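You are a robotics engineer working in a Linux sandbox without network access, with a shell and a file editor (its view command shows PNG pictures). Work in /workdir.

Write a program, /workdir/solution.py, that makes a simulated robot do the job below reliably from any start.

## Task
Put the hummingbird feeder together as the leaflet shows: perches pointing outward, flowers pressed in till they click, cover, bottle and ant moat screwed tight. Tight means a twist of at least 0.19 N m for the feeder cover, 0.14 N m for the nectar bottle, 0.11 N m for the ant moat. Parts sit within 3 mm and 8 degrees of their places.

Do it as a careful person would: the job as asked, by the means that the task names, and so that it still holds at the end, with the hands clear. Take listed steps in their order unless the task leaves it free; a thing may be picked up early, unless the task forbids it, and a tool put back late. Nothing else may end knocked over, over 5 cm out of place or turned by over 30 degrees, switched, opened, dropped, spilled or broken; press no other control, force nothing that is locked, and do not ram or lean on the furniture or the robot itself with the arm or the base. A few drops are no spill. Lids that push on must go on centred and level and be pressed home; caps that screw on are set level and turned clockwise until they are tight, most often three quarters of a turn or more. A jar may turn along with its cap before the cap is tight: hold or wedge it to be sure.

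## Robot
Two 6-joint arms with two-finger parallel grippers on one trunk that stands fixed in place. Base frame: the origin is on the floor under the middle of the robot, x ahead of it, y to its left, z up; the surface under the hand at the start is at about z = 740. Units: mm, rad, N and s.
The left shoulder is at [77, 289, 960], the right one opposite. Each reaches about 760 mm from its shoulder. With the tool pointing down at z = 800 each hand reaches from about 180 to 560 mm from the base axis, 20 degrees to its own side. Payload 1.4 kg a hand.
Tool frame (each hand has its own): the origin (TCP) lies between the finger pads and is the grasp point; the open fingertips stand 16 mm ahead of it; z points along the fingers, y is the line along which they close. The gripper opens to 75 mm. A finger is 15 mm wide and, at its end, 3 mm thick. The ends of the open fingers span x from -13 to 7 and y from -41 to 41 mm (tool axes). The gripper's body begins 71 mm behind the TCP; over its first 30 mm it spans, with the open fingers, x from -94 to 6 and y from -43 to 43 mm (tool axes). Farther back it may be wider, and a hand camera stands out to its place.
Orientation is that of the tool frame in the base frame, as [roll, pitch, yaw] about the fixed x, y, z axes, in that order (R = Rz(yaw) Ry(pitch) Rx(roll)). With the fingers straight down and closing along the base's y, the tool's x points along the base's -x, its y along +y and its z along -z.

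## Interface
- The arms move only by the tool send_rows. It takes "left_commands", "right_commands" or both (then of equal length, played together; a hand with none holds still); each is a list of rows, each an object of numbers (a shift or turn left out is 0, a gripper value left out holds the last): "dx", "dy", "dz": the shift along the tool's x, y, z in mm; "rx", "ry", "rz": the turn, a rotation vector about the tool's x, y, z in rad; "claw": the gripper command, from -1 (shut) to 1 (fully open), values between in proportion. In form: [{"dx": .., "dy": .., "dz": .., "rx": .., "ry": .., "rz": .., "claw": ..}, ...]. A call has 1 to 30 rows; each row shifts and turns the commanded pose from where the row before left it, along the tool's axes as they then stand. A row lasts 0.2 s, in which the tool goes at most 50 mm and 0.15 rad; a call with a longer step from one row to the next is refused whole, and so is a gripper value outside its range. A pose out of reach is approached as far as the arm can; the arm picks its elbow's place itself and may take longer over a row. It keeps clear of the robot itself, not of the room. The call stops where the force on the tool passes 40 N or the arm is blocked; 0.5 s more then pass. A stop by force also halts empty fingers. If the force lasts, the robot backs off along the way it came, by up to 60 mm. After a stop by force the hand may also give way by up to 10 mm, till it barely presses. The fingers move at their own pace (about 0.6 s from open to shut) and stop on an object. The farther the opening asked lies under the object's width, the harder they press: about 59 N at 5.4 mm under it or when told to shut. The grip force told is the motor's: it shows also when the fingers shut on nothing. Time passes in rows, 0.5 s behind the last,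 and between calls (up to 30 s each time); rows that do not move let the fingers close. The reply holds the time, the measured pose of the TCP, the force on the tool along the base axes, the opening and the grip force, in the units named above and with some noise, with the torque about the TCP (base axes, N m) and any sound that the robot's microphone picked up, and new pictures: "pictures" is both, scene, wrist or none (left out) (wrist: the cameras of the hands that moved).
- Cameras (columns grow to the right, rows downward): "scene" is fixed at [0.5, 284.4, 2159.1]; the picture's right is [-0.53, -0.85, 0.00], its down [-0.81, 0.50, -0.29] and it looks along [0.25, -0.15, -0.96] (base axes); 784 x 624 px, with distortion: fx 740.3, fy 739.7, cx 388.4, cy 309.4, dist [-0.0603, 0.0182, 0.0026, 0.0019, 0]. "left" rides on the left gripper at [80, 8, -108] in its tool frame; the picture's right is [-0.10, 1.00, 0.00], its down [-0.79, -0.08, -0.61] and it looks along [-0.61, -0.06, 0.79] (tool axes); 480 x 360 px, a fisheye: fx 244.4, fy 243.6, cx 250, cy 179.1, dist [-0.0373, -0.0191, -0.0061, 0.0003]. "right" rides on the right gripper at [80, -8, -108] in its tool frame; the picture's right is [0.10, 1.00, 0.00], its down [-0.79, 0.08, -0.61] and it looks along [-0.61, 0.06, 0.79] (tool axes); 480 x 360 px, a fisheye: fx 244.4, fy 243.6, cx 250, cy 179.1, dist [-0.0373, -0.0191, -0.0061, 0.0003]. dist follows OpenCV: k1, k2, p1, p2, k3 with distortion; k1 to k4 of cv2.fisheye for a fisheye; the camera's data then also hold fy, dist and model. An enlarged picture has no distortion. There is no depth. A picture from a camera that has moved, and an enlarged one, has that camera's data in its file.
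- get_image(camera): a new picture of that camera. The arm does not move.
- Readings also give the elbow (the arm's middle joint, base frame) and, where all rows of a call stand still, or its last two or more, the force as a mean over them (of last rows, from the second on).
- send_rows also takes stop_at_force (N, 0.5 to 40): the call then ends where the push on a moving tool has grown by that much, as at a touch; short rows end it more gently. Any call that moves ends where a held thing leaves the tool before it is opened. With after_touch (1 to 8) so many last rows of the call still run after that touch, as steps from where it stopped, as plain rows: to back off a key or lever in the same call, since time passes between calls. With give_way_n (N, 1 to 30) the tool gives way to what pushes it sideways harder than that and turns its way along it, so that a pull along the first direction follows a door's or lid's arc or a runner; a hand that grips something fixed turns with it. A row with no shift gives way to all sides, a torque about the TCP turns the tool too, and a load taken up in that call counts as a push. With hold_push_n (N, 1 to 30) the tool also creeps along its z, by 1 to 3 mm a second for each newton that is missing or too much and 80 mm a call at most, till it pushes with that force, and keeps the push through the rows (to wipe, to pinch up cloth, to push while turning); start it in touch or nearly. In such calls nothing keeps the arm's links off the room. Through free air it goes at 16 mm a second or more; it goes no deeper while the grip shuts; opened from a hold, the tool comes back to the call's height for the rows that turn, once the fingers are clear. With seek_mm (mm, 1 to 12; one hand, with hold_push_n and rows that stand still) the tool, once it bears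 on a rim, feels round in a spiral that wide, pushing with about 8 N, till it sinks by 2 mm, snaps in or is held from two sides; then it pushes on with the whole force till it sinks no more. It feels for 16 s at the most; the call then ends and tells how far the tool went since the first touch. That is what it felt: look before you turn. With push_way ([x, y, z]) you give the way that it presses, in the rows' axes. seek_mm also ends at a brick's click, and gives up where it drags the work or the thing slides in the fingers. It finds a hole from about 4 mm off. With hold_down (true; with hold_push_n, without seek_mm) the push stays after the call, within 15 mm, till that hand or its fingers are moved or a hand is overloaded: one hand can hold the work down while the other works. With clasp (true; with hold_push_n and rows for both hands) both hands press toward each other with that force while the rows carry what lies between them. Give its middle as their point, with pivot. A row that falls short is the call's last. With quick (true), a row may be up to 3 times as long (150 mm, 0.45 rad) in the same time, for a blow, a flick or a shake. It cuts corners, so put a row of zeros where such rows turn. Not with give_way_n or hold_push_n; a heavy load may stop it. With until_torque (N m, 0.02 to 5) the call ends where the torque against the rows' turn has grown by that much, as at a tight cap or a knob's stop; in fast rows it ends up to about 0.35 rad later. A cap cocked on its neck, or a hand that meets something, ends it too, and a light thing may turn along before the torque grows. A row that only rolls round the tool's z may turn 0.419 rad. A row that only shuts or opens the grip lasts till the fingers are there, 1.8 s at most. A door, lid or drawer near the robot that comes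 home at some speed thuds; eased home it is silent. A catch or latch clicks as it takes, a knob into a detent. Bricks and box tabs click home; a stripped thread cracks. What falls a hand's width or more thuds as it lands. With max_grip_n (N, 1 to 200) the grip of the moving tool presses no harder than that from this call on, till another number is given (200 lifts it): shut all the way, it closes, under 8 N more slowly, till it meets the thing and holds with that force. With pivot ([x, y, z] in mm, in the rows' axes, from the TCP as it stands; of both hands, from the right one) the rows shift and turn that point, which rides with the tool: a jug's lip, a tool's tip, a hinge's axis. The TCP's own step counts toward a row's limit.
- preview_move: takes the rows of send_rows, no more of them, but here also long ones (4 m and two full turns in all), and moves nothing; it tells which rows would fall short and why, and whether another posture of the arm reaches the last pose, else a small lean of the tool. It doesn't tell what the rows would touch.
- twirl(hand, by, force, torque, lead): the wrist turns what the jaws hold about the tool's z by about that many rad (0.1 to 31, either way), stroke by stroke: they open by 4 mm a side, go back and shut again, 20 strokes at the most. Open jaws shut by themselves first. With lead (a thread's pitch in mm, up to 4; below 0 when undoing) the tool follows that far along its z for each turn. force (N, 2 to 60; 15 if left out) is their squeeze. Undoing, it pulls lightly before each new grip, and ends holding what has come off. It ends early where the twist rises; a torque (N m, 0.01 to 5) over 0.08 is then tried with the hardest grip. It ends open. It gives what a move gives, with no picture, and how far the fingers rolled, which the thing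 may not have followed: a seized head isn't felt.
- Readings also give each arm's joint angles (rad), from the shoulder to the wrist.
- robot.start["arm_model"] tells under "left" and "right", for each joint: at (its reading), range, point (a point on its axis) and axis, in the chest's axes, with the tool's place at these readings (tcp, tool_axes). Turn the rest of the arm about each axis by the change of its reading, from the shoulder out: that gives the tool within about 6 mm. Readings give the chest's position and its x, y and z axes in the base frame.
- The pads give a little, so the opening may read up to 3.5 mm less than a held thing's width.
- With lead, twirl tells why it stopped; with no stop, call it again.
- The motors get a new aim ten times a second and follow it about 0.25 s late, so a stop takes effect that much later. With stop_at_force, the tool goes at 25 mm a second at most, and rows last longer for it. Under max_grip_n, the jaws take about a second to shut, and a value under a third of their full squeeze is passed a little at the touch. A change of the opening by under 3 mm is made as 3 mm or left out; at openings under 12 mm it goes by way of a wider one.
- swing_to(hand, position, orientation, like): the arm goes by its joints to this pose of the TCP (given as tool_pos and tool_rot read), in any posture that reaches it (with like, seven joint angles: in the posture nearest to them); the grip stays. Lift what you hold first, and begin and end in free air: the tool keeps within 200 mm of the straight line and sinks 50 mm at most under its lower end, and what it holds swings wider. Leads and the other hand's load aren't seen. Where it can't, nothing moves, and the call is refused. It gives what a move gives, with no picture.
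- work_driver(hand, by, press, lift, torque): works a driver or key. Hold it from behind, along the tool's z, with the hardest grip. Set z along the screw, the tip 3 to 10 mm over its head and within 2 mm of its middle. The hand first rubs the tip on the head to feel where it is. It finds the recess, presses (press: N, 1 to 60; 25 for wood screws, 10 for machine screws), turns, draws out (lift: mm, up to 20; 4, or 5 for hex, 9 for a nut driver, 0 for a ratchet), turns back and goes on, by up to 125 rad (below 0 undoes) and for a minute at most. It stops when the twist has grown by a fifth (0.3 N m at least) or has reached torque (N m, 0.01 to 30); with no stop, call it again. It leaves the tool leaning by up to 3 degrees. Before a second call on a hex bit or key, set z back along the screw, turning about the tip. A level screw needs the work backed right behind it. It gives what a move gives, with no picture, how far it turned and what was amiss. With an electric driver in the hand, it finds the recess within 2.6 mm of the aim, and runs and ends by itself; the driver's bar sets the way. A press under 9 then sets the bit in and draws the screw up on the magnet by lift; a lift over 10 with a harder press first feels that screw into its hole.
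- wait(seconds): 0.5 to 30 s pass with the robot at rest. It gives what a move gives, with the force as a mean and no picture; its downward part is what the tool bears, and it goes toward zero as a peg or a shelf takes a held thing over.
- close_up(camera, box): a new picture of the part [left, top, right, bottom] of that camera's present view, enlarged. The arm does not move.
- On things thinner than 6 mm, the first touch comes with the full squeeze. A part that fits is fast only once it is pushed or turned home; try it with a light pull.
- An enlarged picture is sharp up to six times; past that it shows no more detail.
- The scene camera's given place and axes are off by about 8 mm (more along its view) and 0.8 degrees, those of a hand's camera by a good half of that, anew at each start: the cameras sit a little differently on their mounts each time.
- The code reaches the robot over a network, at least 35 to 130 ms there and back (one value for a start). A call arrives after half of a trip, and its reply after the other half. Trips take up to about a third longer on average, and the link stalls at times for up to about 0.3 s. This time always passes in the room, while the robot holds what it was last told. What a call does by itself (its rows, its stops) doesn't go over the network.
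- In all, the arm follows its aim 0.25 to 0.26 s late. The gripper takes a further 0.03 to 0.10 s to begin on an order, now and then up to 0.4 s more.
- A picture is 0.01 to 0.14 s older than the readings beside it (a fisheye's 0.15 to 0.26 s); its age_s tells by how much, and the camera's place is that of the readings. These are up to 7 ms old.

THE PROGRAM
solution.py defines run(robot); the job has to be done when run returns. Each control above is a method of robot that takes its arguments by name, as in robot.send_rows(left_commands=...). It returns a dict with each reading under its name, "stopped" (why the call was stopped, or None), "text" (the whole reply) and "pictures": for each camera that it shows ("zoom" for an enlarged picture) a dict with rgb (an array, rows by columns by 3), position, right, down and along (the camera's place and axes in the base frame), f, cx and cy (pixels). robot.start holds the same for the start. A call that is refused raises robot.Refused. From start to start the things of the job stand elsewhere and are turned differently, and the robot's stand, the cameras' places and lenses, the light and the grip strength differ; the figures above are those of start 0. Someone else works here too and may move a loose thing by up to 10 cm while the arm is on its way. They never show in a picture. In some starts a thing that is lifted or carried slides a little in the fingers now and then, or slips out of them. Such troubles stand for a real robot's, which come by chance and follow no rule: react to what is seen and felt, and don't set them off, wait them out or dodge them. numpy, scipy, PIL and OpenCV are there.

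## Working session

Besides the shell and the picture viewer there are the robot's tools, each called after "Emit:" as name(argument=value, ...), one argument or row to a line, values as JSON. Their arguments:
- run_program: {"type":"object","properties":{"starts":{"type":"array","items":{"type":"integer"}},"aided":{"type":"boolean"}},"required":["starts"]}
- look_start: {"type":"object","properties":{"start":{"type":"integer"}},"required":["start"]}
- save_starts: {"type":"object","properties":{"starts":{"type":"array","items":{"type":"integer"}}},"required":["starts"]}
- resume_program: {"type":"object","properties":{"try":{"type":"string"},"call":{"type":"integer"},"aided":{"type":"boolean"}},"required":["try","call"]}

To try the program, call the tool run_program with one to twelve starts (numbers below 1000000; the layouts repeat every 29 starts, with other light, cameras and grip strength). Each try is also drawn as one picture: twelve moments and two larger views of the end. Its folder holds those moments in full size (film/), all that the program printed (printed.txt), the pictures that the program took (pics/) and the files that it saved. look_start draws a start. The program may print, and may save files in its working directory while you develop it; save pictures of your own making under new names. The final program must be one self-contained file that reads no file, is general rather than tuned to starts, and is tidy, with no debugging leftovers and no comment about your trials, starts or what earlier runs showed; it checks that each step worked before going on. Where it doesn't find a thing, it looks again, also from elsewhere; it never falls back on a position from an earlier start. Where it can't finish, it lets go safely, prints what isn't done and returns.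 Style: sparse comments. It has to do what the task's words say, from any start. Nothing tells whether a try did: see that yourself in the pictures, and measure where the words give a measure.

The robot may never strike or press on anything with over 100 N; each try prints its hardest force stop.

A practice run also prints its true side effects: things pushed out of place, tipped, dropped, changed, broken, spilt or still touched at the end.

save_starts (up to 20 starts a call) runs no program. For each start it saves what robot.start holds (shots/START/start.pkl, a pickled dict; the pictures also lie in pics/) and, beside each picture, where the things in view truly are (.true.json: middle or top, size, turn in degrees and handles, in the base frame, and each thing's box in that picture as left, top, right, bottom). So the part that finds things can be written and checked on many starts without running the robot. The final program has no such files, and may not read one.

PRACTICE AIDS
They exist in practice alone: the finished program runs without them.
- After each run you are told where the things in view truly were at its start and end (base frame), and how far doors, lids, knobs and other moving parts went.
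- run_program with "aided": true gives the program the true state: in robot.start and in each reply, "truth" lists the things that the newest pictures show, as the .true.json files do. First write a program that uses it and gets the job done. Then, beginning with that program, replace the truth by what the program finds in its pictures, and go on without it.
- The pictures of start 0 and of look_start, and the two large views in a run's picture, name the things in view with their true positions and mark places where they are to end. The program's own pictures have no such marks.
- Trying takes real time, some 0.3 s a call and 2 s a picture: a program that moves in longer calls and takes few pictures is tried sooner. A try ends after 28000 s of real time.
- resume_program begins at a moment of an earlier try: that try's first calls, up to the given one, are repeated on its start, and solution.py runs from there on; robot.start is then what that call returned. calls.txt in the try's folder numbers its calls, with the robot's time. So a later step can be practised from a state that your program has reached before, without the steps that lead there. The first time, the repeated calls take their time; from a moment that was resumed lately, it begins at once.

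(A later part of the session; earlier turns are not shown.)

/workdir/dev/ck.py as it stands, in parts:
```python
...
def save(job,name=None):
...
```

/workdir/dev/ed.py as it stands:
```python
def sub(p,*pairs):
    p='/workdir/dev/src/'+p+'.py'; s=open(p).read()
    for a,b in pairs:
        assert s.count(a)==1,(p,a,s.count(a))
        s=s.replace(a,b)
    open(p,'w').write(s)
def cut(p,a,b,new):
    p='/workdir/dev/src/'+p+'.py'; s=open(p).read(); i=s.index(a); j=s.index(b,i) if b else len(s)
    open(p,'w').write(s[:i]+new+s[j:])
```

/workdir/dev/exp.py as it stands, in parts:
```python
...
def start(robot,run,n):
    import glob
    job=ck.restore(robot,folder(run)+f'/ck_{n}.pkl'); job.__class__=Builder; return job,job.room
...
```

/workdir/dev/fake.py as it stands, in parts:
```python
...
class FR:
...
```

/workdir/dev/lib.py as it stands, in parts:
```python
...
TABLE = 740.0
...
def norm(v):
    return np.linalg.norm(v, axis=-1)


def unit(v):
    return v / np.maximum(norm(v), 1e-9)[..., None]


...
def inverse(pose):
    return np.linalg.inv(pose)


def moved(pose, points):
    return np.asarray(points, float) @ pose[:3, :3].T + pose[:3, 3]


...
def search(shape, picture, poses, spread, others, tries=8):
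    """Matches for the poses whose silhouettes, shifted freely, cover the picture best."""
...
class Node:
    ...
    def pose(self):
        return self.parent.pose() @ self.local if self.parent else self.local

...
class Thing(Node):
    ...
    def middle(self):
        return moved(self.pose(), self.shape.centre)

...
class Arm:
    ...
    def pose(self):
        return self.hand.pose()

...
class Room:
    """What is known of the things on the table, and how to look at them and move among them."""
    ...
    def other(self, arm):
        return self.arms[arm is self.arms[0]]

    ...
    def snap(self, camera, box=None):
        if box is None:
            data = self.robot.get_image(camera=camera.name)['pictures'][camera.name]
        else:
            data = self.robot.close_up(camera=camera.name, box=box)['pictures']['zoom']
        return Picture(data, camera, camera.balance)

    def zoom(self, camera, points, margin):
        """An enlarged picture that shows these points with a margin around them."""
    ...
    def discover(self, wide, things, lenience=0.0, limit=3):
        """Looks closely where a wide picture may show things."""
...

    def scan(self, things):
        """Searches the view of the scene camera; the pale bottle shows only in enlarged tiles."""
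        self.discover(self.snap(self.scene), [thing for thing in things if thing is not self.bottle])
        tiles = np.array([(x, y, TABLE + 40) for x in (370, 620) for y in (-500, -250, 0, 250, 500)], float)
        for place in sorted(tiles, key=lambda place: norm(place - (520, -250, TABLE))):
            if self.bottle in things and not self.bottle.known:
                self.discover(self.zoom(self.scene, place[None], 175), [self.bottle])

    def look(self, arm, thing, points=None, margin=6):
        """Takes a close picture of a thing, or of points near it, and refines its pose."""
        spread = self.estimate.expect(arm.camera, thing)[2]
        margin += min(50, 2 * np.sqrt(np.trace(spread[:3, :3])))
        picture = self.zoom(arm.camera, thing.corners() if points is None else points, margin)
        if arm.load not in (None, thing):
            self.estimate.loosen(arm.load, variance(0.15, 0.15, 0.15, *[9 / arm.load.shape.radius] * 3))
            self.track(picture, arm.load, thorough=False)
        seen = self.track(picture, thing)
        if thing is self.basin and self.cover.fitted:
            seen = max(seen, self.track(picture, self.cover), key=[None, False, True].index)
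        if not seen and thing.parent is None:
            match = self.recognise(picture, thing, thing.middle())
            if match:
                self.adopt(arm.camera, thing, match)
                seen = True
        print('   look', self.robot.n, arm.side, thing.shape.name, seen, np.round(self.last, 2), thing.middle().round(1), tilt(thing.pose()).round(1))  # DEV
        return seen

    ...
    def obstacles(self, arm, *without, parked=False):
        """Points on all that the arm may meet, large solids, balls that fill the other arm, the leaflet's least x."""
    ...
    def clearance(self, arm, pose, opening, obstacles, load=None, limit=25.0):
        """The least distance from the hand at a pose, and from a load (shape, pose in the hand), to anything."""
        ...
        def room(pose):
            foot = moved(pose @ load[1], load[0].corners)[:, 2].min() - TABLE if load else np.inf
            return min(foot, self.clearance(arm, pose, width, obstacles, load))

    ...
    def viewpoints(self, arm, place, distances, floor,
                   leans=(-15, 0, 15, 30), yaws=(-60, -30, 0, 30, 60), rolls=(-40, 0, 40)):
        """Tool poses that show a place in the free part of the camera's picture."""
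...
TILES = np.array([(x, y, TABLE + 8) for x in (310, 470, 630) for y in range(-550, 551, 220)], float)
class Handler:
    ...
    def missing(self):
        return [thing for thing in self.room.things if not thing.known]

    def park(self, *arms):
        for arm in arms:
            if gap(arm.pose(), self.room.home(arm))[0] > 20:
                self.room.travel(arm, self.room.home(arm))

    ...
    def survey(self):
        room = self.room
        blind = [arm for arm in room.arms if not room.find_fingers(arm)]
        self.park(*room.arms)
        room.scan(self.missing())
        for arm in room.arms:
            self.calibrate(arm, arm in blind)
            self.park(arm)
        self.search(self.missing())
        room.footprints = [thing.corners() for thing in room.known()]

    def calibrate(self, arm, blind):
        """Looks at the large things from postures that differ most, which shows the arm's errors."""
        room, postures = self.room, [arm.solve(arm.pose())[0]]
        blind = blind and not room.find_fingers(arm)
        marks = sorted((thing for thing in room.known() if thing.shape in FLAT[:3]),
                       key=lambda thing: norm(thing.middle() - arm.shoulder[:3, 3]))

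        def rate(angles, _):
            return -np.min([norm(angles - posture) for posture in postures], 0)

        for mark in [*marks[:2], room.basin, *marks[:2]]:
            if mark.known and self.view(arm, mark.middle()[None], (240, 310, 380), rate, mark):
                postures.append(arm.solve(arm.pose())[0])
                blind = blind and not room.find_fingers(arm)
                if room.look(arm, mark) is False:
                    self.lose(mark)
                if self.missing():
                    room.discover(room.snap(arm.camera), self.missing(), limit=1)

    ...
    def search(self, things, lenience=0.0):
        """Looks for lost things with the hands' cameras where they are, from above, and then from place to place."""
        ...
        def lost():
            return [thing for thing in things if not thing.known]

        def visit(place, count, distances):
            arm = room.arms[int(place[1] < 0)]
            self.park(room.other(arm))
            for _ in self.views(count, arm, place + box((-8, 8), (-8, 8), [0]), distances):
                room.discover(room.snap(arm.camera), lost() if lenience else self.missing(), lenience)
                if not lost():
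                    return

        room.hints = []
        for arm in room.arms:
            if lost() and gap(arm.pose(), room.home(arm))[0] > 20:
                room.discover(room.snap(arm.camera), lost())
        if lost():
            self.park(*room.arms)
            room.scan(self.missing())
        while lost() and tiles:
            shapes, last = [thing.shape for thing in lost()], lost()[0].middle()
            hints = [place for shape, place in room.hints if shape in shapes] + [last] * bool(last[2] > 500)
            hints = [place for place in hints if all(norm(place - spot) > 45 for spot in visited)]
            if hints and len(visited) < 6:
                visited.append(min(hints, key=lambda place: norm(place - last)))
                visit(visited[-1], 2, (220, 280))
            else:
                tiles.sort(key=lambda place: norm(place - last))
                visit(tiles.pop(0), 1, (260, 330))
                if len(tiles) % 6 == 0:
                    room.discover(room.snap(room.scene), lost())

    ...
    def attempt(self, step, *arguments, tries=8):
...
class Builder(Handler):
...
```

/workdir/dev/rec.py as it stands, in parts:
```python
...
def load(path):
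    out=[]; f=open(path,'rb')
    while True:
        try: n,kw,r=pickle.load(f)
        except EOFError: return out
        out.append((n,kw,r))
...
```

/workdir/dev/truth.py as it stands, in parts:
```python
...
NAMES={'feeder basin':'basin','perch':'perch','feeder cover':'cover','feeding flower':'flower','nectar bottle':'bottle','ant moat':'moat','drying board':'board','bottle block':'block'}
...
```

View /workdir/pics/m.png

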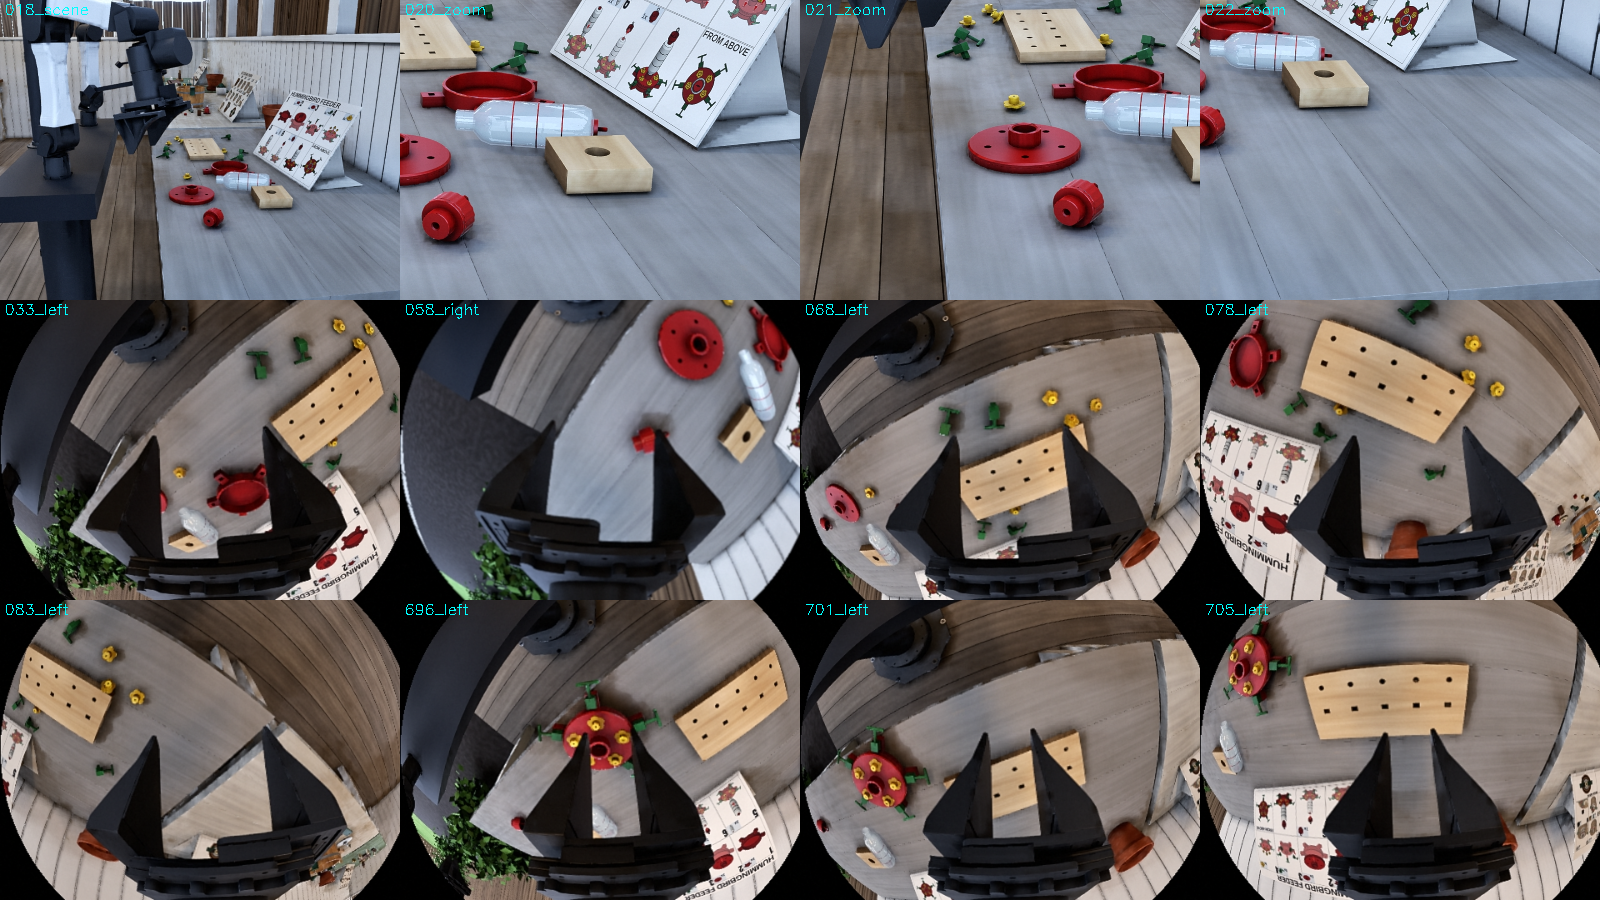

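Emit:
save_starts(
  starts=[1000,1001,1002,1003,1004,1005,1006,1007,1008,1009,1010,1011,1012,1013,1014,1015,1016,1017,1018,1019],
)

```text
shots/1000: start.pkl, pics/000_scene.true.json, pics/000_right.true.json, pics/000_left.true.json
shots/1001: start.pkl, pics/000_scene.true.json, pics/000_right.true.json, pics/000_left.true.json
shots/1002: start.pkl, pics/000_scene.true.json, pics/000_right.true.json, pics/000_left.true.json
shots/1003: start.pkl, pics/000_scene.true.json, pics/000_right.true.json, pics/000_left.true.json
shots/1004: start.pkl, pics/000_scene.true.json, pics/000_right.true.json, pics/000_left.true.json
shots/1005: start.pkl, pics/000_scene.true.json, pics/000_right.true.json, pics/000_left.true.json
shots/1006: start.pkl, pics/000_scene.true.json, pics/000_right.true.json, pics/000_left.true.json
shots/1007: start.pkl, pics/000_scene.true.json, pics/000_right.true.json, pics/000_left.true.json
shots/1008: start.pkl, pics/000_scene.true.json, pics/000_right.true.json, pics/000_left.true.json
shots/1009: start.pkl, pics/000_scene.true.json, pics/000_right.true.json, pics/000_left.true.json
shots/1010: start.pkl, pics/000_scene.true.json, pics/000_right.true.json, pics/000_left.true.json
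shots/1011: start.pkl, pics/000_scene.true.json, pics/000_right.true.json, pics/000_left.true.json
shots/1012: start.pkl, pics/000_scene.true.json, pics/000_right.true.json, pics/000_left.true.json
shots/1013: start.pkl, pics/000_scene.true.json, pics/000_right.true.json, pics/000_left.true.json
shots/1014: start.pkl, pics/000_scene.true.json, pics/000_right.true.json, pics/000_left.true.json
shots/1015: start.pkl, pics/000_scene.true.json, pics/000_right.true.json, pics/000_left.true.json
shots/1016: start.pkl, pics/000_scene.true.json, pics/000_right.true.json, pics/000_left.true.json
shots/1017: start.pkl, pics/000_scene.true.json, pics/000_right.true.json, pics/000_left.true.json
shots/1018: start.pkl, pics/000_scene.true.json, pics/000_right.true.json, pics/000_left.true.json
shots/1019: start.pkl, pics/000_scene.true.json, pics/000_right.true.json, pics/000_left.true.json
```

```bash
cd /workdir/dev
cat cur.py; cat ck.py; cat fake.py | head -60; cat sm.py
```

```text
from exp import *
import lib
def main(robot): lib.run(robot)
import pickle
def save(job,name=None):
    import lib
    class P(pickle.Pickler):
        def persistent_id(s,o):
            if o is job.robot: return 'robot'
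            if o is job.planner.grips: return 'grips'
            if isinstance(o,lib.Shape): return o.name.upper()
    n=job.robot.n
    P(open(f'ck_{n}.pkl','wb')).dump(job); print('CHECKPOINT',n,name)
def restore(robot,path):
    import lib
    class U(pickle.Unpickler):
        def persistent_load(s,k): return robot if k=='robot' else None if k=='planner' else lib.all_grips() if k=='grips' else getattr(lib,k)
    job=U(open(path,'rb')).load()
    if job.planner is None:
        job.planner=lib.Planner(job.room)
        for t in job.room.things: t.failures=0
        for arm in job.room.arms: arm.sounds=''
    job.room.__dict__.setdefault('hints',[])
    if robot is not None: robot.n=int(path.split('_')[-1][:-4]); open('offset','w').write(str(robot.n))
    return job
from exp import *
from truth import truth
class FR:
    n=0
    def __init__(s,k): s.start=pickle.load(open(f'/workdir/shots/{k}/start.pkl','rb'))
def fake(k,cls):
    job=cls(FR(k)); room=job.room
    for name,c,yaw,tl in truth(k):
        t=next((t for t in room.things if t.shape.name==name and not t.known),None)
        if t is None: continue
        way=turn(Z,yaw)@turn(Y,tl); p=t.shape.resting(way,c)
        if t.shape in(PERCH,FLOWER) and c[2]>t.shape.centre@p[2,:3]+p[2,3]+3.5: p[2,3]=c[2]-t.shape.centre@p[2,:3]
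        if t.shape is BASIN: p=way.copy(); p[:3,3]=c[0],c[1],TABLE
        t.hang(None,p,np.eye(6)); t.known=True
    room.footprints=[t.corners() for t in room.known()]
    return job
if __name__=='__main__':
    import lib
    g=all_grips(); lib.all_grips=lambda:g
    for k in range(29):
        job=fake(k,Builder); p,arm=job.site(); room=job.room
        near=[t.shape.name[:2] for t in room.known(room.basin,room.board,room.block) if norm(moved(t.pose(),t.shape.surface)[:,:2]-p).min()<FEEDER_RADIUS]
        d=job.dbg[arm.side]
        print(k,len(room.known()),arm.side,'cost %.1f'%d[0],d[1].round(),'free %.0f inside %.0f spare %.1f across %.0f reach %.0f'%d[2:],near)
import sys,glob,re
runs=sorted(glob.glob('/workdir/runs/*'))
sel=runs[-int(sys.argv[1]):] if len(sys.argv[1])<3 else [r for r in runs if any(r.split('/')[-1].startswith(a) for a in sys.argv[1:])]
for d in sel:
    L=open(d+'/log.txt').read().split('\n'); out=[]
    for l in L:
        w=l.split()
        if not w: continue
        if w[0]=='SETBACK': out.append('\n  !'+' '.join(w[1:]).replace('the ','')[:110]+';')
        elif w[0]=='plan': out.append(f"{w[2][0]}{l.count('main')+l.count('rod')+l.count('petals')+l.count('neck')}")
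        elif w[0]=='CHECKPOINT': out.append(f'[{w[1]}]')
        elif w[0]=='stroke': out.append('s' if w[3]=='False' else 'S')
        elif w[0]=='tight': out.append('T'+re.findall(r'-?\d+\.?\d*',l)[3])
        elif w[0]=='down': out.append('v')
        elif w[0]=='pushed': out.append('*' if 'heard' in l else '.')
        elif w[0] in('Not','The') or 'Error' in l: out.append('\n  '+l[:200])
    print(d.split('/')[-1],' '.join(out).replace('v v','vv').replace('s s','ss').replace('s s','ss'))
```

Emit:
save_starts(
  starts=[1020,1021,1022,1023,1024,1025,1026,1027,1028,1029,1030,1031,1032,1033,1034,1035,1036,1037,1038,1039],
)

```text
shots/1020: start.pkl, pics/000_scene.true.json, pics/000_right.true.json, pics/000_left.true.json
shots/1021: start.pkl, pics/000_scene.true.json, pics/000_right.true.json, pics/000_left.true.json
shots/1022: start.pkl, pics/000_scene.true.json, pics/000_right.true.json, pics/000_left.true.json
shots/1023: start.pkl, pics/000_scene.true.json, pics/000_right.true.json, pics/000_left.true.json
shots/1024: start.pkl, pics/000_scene.true.json, pics/000_right.true.json, pics/000_left.true.json
shots/1025: start.pkl, pics/000_scene.true.json, pics/000_right.true.json, pics/000_left.true.json
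shots/1026: start.pkl, pics/000_scene.true.json, pics/000_right.true.json, pics/000_left.true.json
shots/1027: start.pkl, pics/000_scene.true.json, pics/000_right.true.json, pics/000_left.true.json
shots/1028: start.pkl, pics/000_scene.true.json, pics/000_right.true.json, pics/000_left.true.json
shots/1029: start.pkl, pics/000_scene.true.json, pics/000_right.true.json, pics/000_left.true.json
shots/1030: start.pkl, pics/000_scene.true.json, pics/000_right.true.json, pics/000_left.true.json
shots/1031: start.pkl, pics/000_scene.true.json, pics/000_right.true.json, pics/000_left.true.json
shots/1032: start.pkl, pics/000_scene.true.json, pics/000_right.true.json, pics/000_left.true.json
shots/1033: start.pkl, pics/000_scene.true.json, pics/000_right.true.json, pics/000_left.true.json
shots/1034: start.pkl, pics/000_scene.true.json, pics/000_right.true.json, pics/000_left.true.json
shots/1035: start.pkl, pics/000_scene.true.json, pics/000_right.true.json, pics/000_left.true.json
shots/1036: start.pkl, pics/000_scene.true.json, pics/000_right.true.json, pics/000_left.true.json
shots/1037: start.pkl, pics/000_scene.true.json, pics/000_right.true.json, pics/000_left.true.json
shots/1038: start.pkl, pics/000_scene.true.json, pics/000_right.true.json, pics/000_left.true.json
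shots/1039: start.pkl, pics/000_scene.true.json, pics/000_right.true.json, pics/000_left.true.json
```

Emit:
save_starts(
  starts=[1040,1041,1042,1043,1044,1045,1046,1047,1048,1049,1050,1051,1052,1053,1054,1055,1056,1057,1058,1059],
)

```text
shots/1040: start.pkl, pics/000_scene.true.json, pics/000_right.true.json, pics/000_left.true.json
shots/1041: start.pkl, pics/000_scene.true.json, pics/000_right.true.json, pics/000_left.true.json
shots/1042: start.pkl, pics/000_scene.true.json, pics/000_right.true.json, pics/000_left.true.json
shots/1043: start.pkl, pics/000_scene.true.json, pics/000_right.true.json, pics/000_left.true.json
shots/1044: start.pkl, pics/000_scene.true.json, pics/000_right.true.json, pics/000_left.true.json
shots/1045: start.pkl, pics/000_scene.true.json, pics/000_right.true.json, pics/000_left.true.json
shots/1046: start.pkl, pics/000_scene.true.json, pics/000_right.true.json, pics/000_left.true.json
shots/1047: start.pkl, pics/000_scene.true.json, pics/000_right.true.json, pics/000_left.true.json
shots/1048: start.pkl, pics/000_scene.true.json, pics/000_right.true.json, pics/000_left.true.json
shots/1049: start.pkl, pics/000_scene.true.json, pics/000_right.true.json, pics/000_left.true.json
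shots/1050: start.pkl, pics/000_scene.true.json, pics/000_right.true.json, pics/000_left.true.json
shots/1051: start.pkl, pics/000_scene.true.json, pics/000_right.true.json, pics/000_left.true.json
shots/1052: start.pkl, pics/000_scene.true.json, pics/000_right.true.json, pics/000_left.true.json
shots/1053: start.pkl, pics/000_scene.true.json, pics/000_right.true.json, pics/000_left.true.json
shots/1054: start.pkl, pics/000_scene.true.json, pics/000_right.true.json, pics/000_left.true.json
shots/1055: start.pkl, pics/000_scene.true.json, pics/000_right.true.json, pics/000_left.true.json
shots/1056: start.pkl, pics/000_scene.true.json, pics/000_right.true.json, pics/000_left.true.json
shots/1057: start.pkl, pics/000_scene.true.json, pics/000_right.true.json, pics/000_left.true.json
shots/1058: start.pkl, pics/000_scene.true.json, pics/000_right.true.json, pics/000_left.true.json
shots/1059: start.pkl, pics/000_scene.true.json, pics/000_right.true.json, pics/000_left.true.json
```

Emit:
save_starts(
  starts=[1060,1061,1062,1063,1064,1065,1066,1067,1068,1069,1070,1071,1072,1073,1074,1075,1076,1077,1078,1079],
)

```text
shots/1060: start.pkl, pics/000_scene.true.json, pics/000_right.true.json, pics/000_left.true.json
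shots/1061: start.pkl, pics/000_scene.true.json, pics/000_right.true.json, pics/000_left.true.json
shots/1062: start.pkl, pics/000_scene.true.json, pics/000_right.true.json, pics/000_left.true.json
shots/1063: start.pkl, pics/000_scene.true.json, pics/000_right.true.json, pics/000_left.true.json
shots/1064: start.pkl, pics/000_scene.true.json, pics/000_right.true.json, pics/000_left.true.json
shots/1065: start.pkl, pics/000_scene.true.json, pics/000_right.true.json, pics/000_left.true.json
shots/1066: start.pkl, pics/000_scene.true.json, pics/000_right.true.json, pics/000_left.true.json
shots/1067: start.pkl, pics/000_scene.true.json, pics/000_right.true.json, pics/000_left.true.json
shots/1068: start.pkl, pics/000_scene.true.json, pics/000_right.true.json, pics/000_left.true.json
shots/1069: start.pkl, pics/000_scene.true.json, pics/000_right.true.json, pics/000_left.true.json
shots/1070: start.pkl, pics/000_scene.true.json, pics/000_right.true.json, pics/000_left.true.json
shots/1071: start.pkl, pics/000_scene.true.json, pics/000_right.true.json, pics/000_left.true.json
shots/1072: start.pkl, pics/000_scene.true.json, pics/000_right.true.json, pics/000_left.true.json
shots/1073: start.pkl, pics/000_scene.true.json, pics/000_right.true.json, pics/000_left.true.json
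shots/1074: start.pkl, pics/000_scene.true.json, pics/000_right.true.json, pics/000_left.true.json
shots/1075: start.pkl, pics/000_scene.true.json, pics/000_right.true.json, pics/000_left.true.json
shots/1076: start.pkl, pics/000_scene.true.json, pics/000_right.true.json, pics/000_left.true.json
shots/1077: start.pkl, pics/000_scene.true.json, pics/000_right.true.json, pics/000_left.true.json
shots/1078: start.pkl, pics/000_scene.true.json, pics/000_right.true.json, pics/000_left.true.json
shots/1079: start.pkl, pics/000_scene.true.json, pics/000_right.true.json, pics/000_left.true.json
```

Emit:
save_starts(
  starts=[1080,1081,1082,1083,1084,1085,1086,1087,1088,1089,1090,1091,1092,1093,1094,1095,1096,1097,1098,1099],
)

```text
shots/1080: start.pkl, pics/000_scene.true.json, pics/000_right.true.json, pics/000_left.true.json
shots/1081: start.pkl, pics/000_scene.true.json, pics/000_right.true.json, pics/000_left.true.json
shots/1082: start.pkl, pics/000_scene.true.json, pics/000_right.true.json, pics/000_left.true.json
shots/1083: start.pkl, pics/000_scene.true.json, pics/000_right.true.json, pics/000_left.true.json
shots/1084: start.pkl, pics/000_scene.true.json, pics/000_right.true.json, pics/000_left.true.json
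shots/1085: start.pkl, pics/000_scene.true.json, pics/000_right.true.json, pics/000_left.true.json
shots/1086: start.pkl, pics/000_scene.true.json, pics/000_right.true.json, pics/000_left.true.json
shots/1087: start.pkl, pics/000_scene.true.json, pics/000_right.true.json, pics/000_left.true.json
shots/1088: start.pkl, pics/000_scene.true.json, pics/000_right.true.json, pics/000_left.true.json
shots/1089: start.pkl, pics/000_scene.true.json, pics/000_right.true.json, pics/000_left.true.json
shots/1090: start.pkl, pics/000_scene.true.json, pics/000_right.true.json, pics/000_left.true.json
shots/1091: start.pkl, pics/000_scene.true.json, pics/000_right.true.json, pics/000_left.true.json
shots/1092: start.pkl, pics/000_scene.true.json, pics/000_right.true.json, pics/000_left.true.json
shots/1093: start.pkl, pics/000_scene.true.json, pics/000_right.true.json, pics/000_left.true.json
shots/1094: start.pkl, pics/000_scene.true.json, pics/000_right.true.json, pics/000_left.true.json
shots/1095: start.pkl, pics/000_scene.true.json, pics/000_right.true.json, pics/000_left.true.json
shots/1096: start.pkl, pics/000_scene.true.json, pics/000_right.true.json, pics/000_left.true.json
shots/1097: start.pkl, pics/000_scene.true.json, pics/000_right.true.json, pics/000_left.true.json
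shots/1098: start.pkl, pics/000_scene.true.json, pics/000_right.true.json, pics/000_left.true.json
shots/1099: start.pkl, pics/000_scene.true.json, pics/000_right.true.json, pics/000_left.true.json
```

```bash
cd /workdir; python - <<'E'
import json,glob,re,numpy as np,cv2
rows=[]
for s in range(1000,1100):
    d=json.load(open(f'shots/{s}/pics/000_scene.json'))
    im=cv2.imread(f'shots/{s}/pics/000_scene.png'); l=cv2.imread(f'shots/{s}/pics/000_left.png'); r=cv2.imread(f'shots/{s}/pics/000_right.png')
    rows.append((s,im.mean(),l[100:200,150:350].mean(),r[100:200,150:350].mean(),im.shape,d.get('model')))
    if d['along'][2]>-0.88: print(s,s%29,[round(v) for v in d['position']],[round(v,2) for v in d['along']],d['f'])
print({(r[4],r[5]) for r in rows})
for k in (1,2,3):
    o=sorted(rows,key=lambda r:r[k]); print([(r[0],round(r[k])) for r in o[:4]+o[-4:]])
E
cat dev/truth.py
```

```text
1013 27 [518, -610, 1547] [-0.04, 0.66, -0.75] 591.7
1014 28 [-42, 748, 1175] [0.48, -0.77, -0.42] 755.5
1017 2 [-350, -566, 1822] [0.54, 0.44, -0.72] 790.9
1018 3 [94, -864, 1120] [0.37, 0.88, -0.29] 790.9
1032 17 [470, 754, 1639] [0.02, -0.55, -0.83] 533.6
1044 0 [92, -788, 1432] [0.26, 0.73, -0.63] 721.6
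1051 7 [245, 935, 1436] [0.17, -0.73, -0.66] 686.1
1052 8 [19, -728, 2020] [0.25, 0.44, -0.86] 790.9
1053 9 [408, 808, 1442] [0.05, -0.72, -0.69] 595.9
1055 11 [183, 780, 1440] [0.12, -0.72, -0.68] 598.1
1072 28 [100, -790, 1461] [0.38, 0.67, -0.63] 641.6
1073 0 [246, -823, 1469] [0.12, 0.73, -0.68] 734.4
1074 1 [-10, -1070, 1585] [0.37, 0.73, -0.58] 790.9
1084 11 [126, -817, 1450] [0.2, 0.69, -0.69] 690.4
1088 15 [-164, -1092, 1130] [0.51, 0.84, -0.2] 790.9
1098 25 [146, 1299, 2094] [0.16, -0.65, -0.74] 790.9
{((624, 784, 3), 'radial')}
[(1096, 88), (1045, 90), (1080, 91), (1022, 92), (1038, 136), (1046, 136), (1029, 138), (1016, 143)]
[(1032, 57), (1045, 79), (1083, 81), (1099, 83), (1063, 128), (1028, 129), (1029, 132), (1016, 166)]
[(1018, 80), (1022, 81), (1036, 82), (1044, 82), (1020, 129), (1076, 131), (1085, 133), (1033, 141)]
import json,glob,numpy as np
NAMES={'feeder basin':'basin','perch':'perch','feeder cover':'cover','feeding flower':'flower','nectar bottle':'bottle','ant moat':'moat','drying board':'board','bottle block':'block'}
def truth(s):
    T={}
    for k in {s%29,s%29+29,s%29+58}:
        for f in glob.glob(f'/workdir/shots/{k}/pics/*.true.json'):
            for t in json.load(open(f))['things']:
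                if t['name'] in NAMES: T[(NAMES[t['name']],*np.round(np.array(t['centre'])/8))]=(NAMES[t['name']],np.array(t['centre']),t['yaw'],t['tilt'])
    return list(T.values())
def compare(room,s):
    from lib import tilt
    T=truth(s); out=[]
    for t in room.things:
        if not t.known: out.append(t.shape.name+' MISSING'); continue
        c=[q for q in T if q[0]==t.shape.name]
        if not c: continue
        q=min(c,key=lambda q:np.linalg.norm(q[1]-t.middle())); d=t.middle()-q[1]
        out.append('%s(%.0f,%.0f,%.0f|%.0f/%d)'%(t.shape.name[:2],*d,tilt(t.pose()),q[3]))
    return ' '.join(out)
if __name__=='__main__':
    import sys,ck
    for r in sys.argv[1:]:
        for d in sorted(glob.glob(f'/workdir/runs/{r}*')):
            p=sorted(glob.glob(d+'/ck_*.pkl'),key=lambda p:int(p.split('_')[-1][:-4]))[0]
            print(d.split('/')[-1],compare(ck.restore(None,p).room,int(d.split('start')[-1])))
```

```bash
cd /workdir/dev
grep -n "scan(\|room.discover\|self.search(" src/*.py; python - <<'E'
from ed import *
cut('f_room','    def scan(self, things):','    def look(self','''    def scan(self, camera, things, lenience=0.0, limit=3):
        """Searches a camera's view; from afar, the pale bottle shows only in enlarged tiles."""
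        plain = [thing for thing in things if camera.arm or thing is not self.bottle]
        self.discover(self.snap(camera), plain, lenience, limit)
        tiles = np.array([(x, y, TABLE + 40) for x in (370, 620) for y in (-500, -250, 0, 250, 500)], float)
        for place in sorted(tiles, key=lambda place: norm(place - (520, -250, TABLE))):
            sight = moved(inverse(camera.pose()), place)
            in_view = not camera.arm or norm(sight) < 650 and unit(sight)[2] > 0.55
            if in_view and self.bottle in things and not self.bottle.known:
                self.discover(self.zoom(camera, place[None], 175), [self.bottle], lenience)

''')
sub('h_job',
("""        room.scan(self.missing())
        for arm in room.arms:
            self.calibrate""","""        room.scan(room.scene, self.missing())
        self.search([room.basin, room.cover, room.board, room.bottle])
        for arm in room.arms:
            self.park(room.other(arm))
            self.calibrate"""),
("""            self.calibrate(arm, arm in blind)
            self.park(arm)
""","""            self.calibrate(arm, arm in blind)
        self.park(*room.arms)
"""),
("room.discover(room.snap(arm.camera), self.missing(), limit=1)","room.scan(arm.camera, self.missing(), limit=1)"),
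("room.discover(room.snap(arm.camera), lost() if lenience else self.missing(), lenience)","room.scan(arm.camera, lost() if lenience else self.missing(), lenience)"),
("room.discover(room.snap(arm.camera), lost())","room.scan(arm.camera, lost())"),
("            room.scan(self.missing())","            room.scan(room.scene, self.missing())"),
("visit(visited[-1], 2, (220, 280))","visit(visited[-1], 2, (220, 280, 350, 420))"),
("visit(tiles.pop(0), 1, (260, 330))","visit(tiles.pop(0), 1, (260, 330, 400, 470))"))
E
python build.py; cat > t49.py <<'E'
from fake import *
import lib
job=Builder(FR(1018)); room=job.room
for floor in (110,210,260):
  for dist in ((260,330),(260,330,400,470),(220,280,350,420)):
    out=[]
    for place in TILES:
        arm=room.arms[int(place[1]<0)]
        o=room.other(arm)
        poses=room.viewpoints(arm,place,dist,TABLE+floor)
        obs=room.obstacles(arm,parked=True)
        out.append(sum(room.clearance(arm,p,75,obs,None,50)>40 for p in poses))
    print(floor,dist,[int(v) for v in out])
E
OMP_NUM_THREADS=1 python t49.py; sed -n '/def survey/,/def sight/p' src/h_job.py
```

```text
src/f_room.py:270:    def scan(self, things):
src/h_job.py:55:        room.scan(self.missing())
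src/h_job.py:59:        self.search(self.missing())
src/h_job.py:79:                    room.discover(room.snap(arm.camera), self.missing(), limit=1)
src/h_job.py:99:                room.discover(room.snap(arm.camera), lost() if lenience else self.missing(), lenience)
src/h_job.py:106:                room.discover(room.snap(arm.camera), lost())
src/h_job.py:109:            room.scan(self.missing())
src/h_job.py:121:                    room.discover(room.snap(room.scene), lost())
src/i_feeder.py:24:        self.search([*things, *strayed])
src/i_feeder.py:25:        self.search(things, lenience=0.12)
110 (260, 330) [78, 73, 76, 76, 73, 78, 58, 85, 71, 71, 84, 58, 17, 22, 17, 17, 22, 17]
110 (260, 330, 400, 470) [93, 73, 87, 87, 73, 93, 89, 116, 102, 102, 115, 89, 35, 43, 35, 35, 42, 35]
110 (220, 280, 350, 420) [86, 65, 75, 74, 66, 86, 74, 88, 80, 79, 88, 74, 27, 30, 27, 27, 30, 27]
210 (260, 330) [0, 2, 0, 15, 19, 15, 0, 0, 0, 0, 15, 0, 0, 0, 0, 0, 0, 0]
210 (260, 330, 400, 470) [15, 2, 11, 26, 19, 30, 31, 31, 31, 31, 46, 31, 18, 21, 18, 18, 20, 18]
210 (220, 280, 350, 420) [37, 19, 32, 32, 19, 37, 32, 32, 31, 31, 32, 32, 9, 12, 9, 9, 12, 9]
260 (260, 330) [0, 0, 0, 0, 0, 0, 0, 0, 0, 0, 0, 0, 0, 0, 0, 0, 0, 0]
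260 (260, 330, 400, 470) [0, 0, 0, 0, 0, 0, 7, 7, 7, 7, 7, 7, 6, 6, 6, 6, 6, 6]
260 (220, 280, 350, 420) [7, 0, 4, 4, 0, 7, 9, 9, 9, 9, 9, 9, 0, 0, 0, 0, 0, 0]
    def survey(self):
        room = self.room
        blind = [arm for arm in room.arms if not room.find_fingers(arm)]
        self.park(*room.arms)
        room.scan(room.scene, self.missing())
        self.search([room.basin, room.cover, room.board, room.bottle])
        for arm in room.arms:
            self.park(room.other(arm))
            self.calibrate(arm, arm in blind)
        self.park(*room.arms)
        self.search(self.missing())
        room.footprints = [thing.corners() for thing in room.known()]

    def calibrate(self, arm, blind):
        """Looks at the large things from postures that differ most, which shows the arm's errors."""
        room, postures = self.room, [arm.solve(arm.pose())[0]]
        blind = blind and not room.find_fingers(arm)
        marks = sorted((thing for thing in room.known() if thing.shape in FLAT[:3]),
                       key=lambda thing: norm(thing.middle() - arm.shoulder[:3, 3]))

        def rate(angles, _):
            return -np.min([norm(angles - posture) for posture in postures], 0)

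        for mark in [*marks[:2], room.basin, *marks[:2]]:
            if mark.known and self.view(arm, mark.middle()[None], (240, 310, 380), rate, mark):
                postures.append(arm.solve(arm.pose())[0])
                blind = blind and not room.find_fingers(arm)
                if room.look(arm, mark) is False:
                    self.lose(mark)
                if self.missing():
                    room.scan(arm.camera, self.missing(), limit=1)

    def lose(self, thing):
        if self.room.holder(thing):
            self.room.holder(thing).load = None
        thing.hang(None, thing.pose(), np.eye(6))
        thing.known = thing.fitted = False
        self.strayed.append(thing)

    def search(self, things, lenience=0.0):
        """Looks for lost things with the hands' cameras where they are, from above, and then from place to place."""
        room, tiles, visited = self.room, list(TILES), []

        def lost():
            return [thing for thing in things if not thing.known]

        def visit(place, count, distances):
            arm = room.arms[int(place[1] < 0)]
            self.park(room.other(arm))
            for _ in self.views(count, arm, place + box((-8, 8), (-8, 8), [0]), distances):
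                room.scan(arm.camera, lost() if lenience else self.missing(), lenience)
                if not lost():
                    return

        room.hints = []
        for arm in room.arms:
            if lost() and gap(arm.pose(), room.home(arm))[0] > 20:
                room.scan(arm.camera, lost())
        if lost():
            self.park(*room.arms)
            room.scan(room.scene, self.missing())
        while lost() and tiles:
            shapes, last = [thing.shape for thing in lost()], lost()[0].middle()
            hints = [place for shape, place in room.hints if shape in shapes] + [last] * bool(last[2] > 500)
            hints = [place for place in hints if all(norm(place - spot) > 45 for spot in visited)]
            if hints and len(visited) < 6:
                visited.append(min(hints, key=lambda place: norm(place - last)))
                visit(visited[-1], 2, (220, 280, 350, 420))
            else:
                tiles.sort(key=lambda place: norm(place - last))
                visit(tiles.pop(0), 1, (260, 330, 400, 470))
                if len(tiles) % 6 == 0:
                    room.discover(room.snap(room.scene), lost())

    def sight(self, arm, thing, *focus):
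```

```bash
cd /workdir/dev; python - <<'E'
from ed import *
sub('h_job',("visit(tiles.pop(0), 1, (260, 330, 400, 470))","visit(tiles.pop(0), 1, (280, 350, 420))"))
E
python build.py stub; cat > cur.py <<'E'
from exp import *
import lib, json, glob, os
from truth import NAMES
_discover=Room.discover
def discover(self,wide,*a,**k):
    if wide.camera.arm: return _discover(self,wide,*a,**k)
Room.discover=discover
def main(robot):
    T=[t for t in robot.start['truth'] if t['name'] in NAMES]
    job=Builder(robot); job.attempt(job.survey); ck.save(job); out=[]
    for t in job.room.things:
        c=[np.array(q['centre']) for q in T if NAMES[q['name']]==t.shape.name]
        if not t.known: out.append(t.shape.name+' MISSING')
        elif c: out.append('%s %.0f'%(t.shape.name[:2],min(norm(q-t.middle()) for q in c)))
    return ' '.join(out)
E
cat ../solution.py
```

```text
import sys; sys.path.insert(0,'/workdir/dev')
import importlib, exp
def run(robot): exp.run(robot)
```

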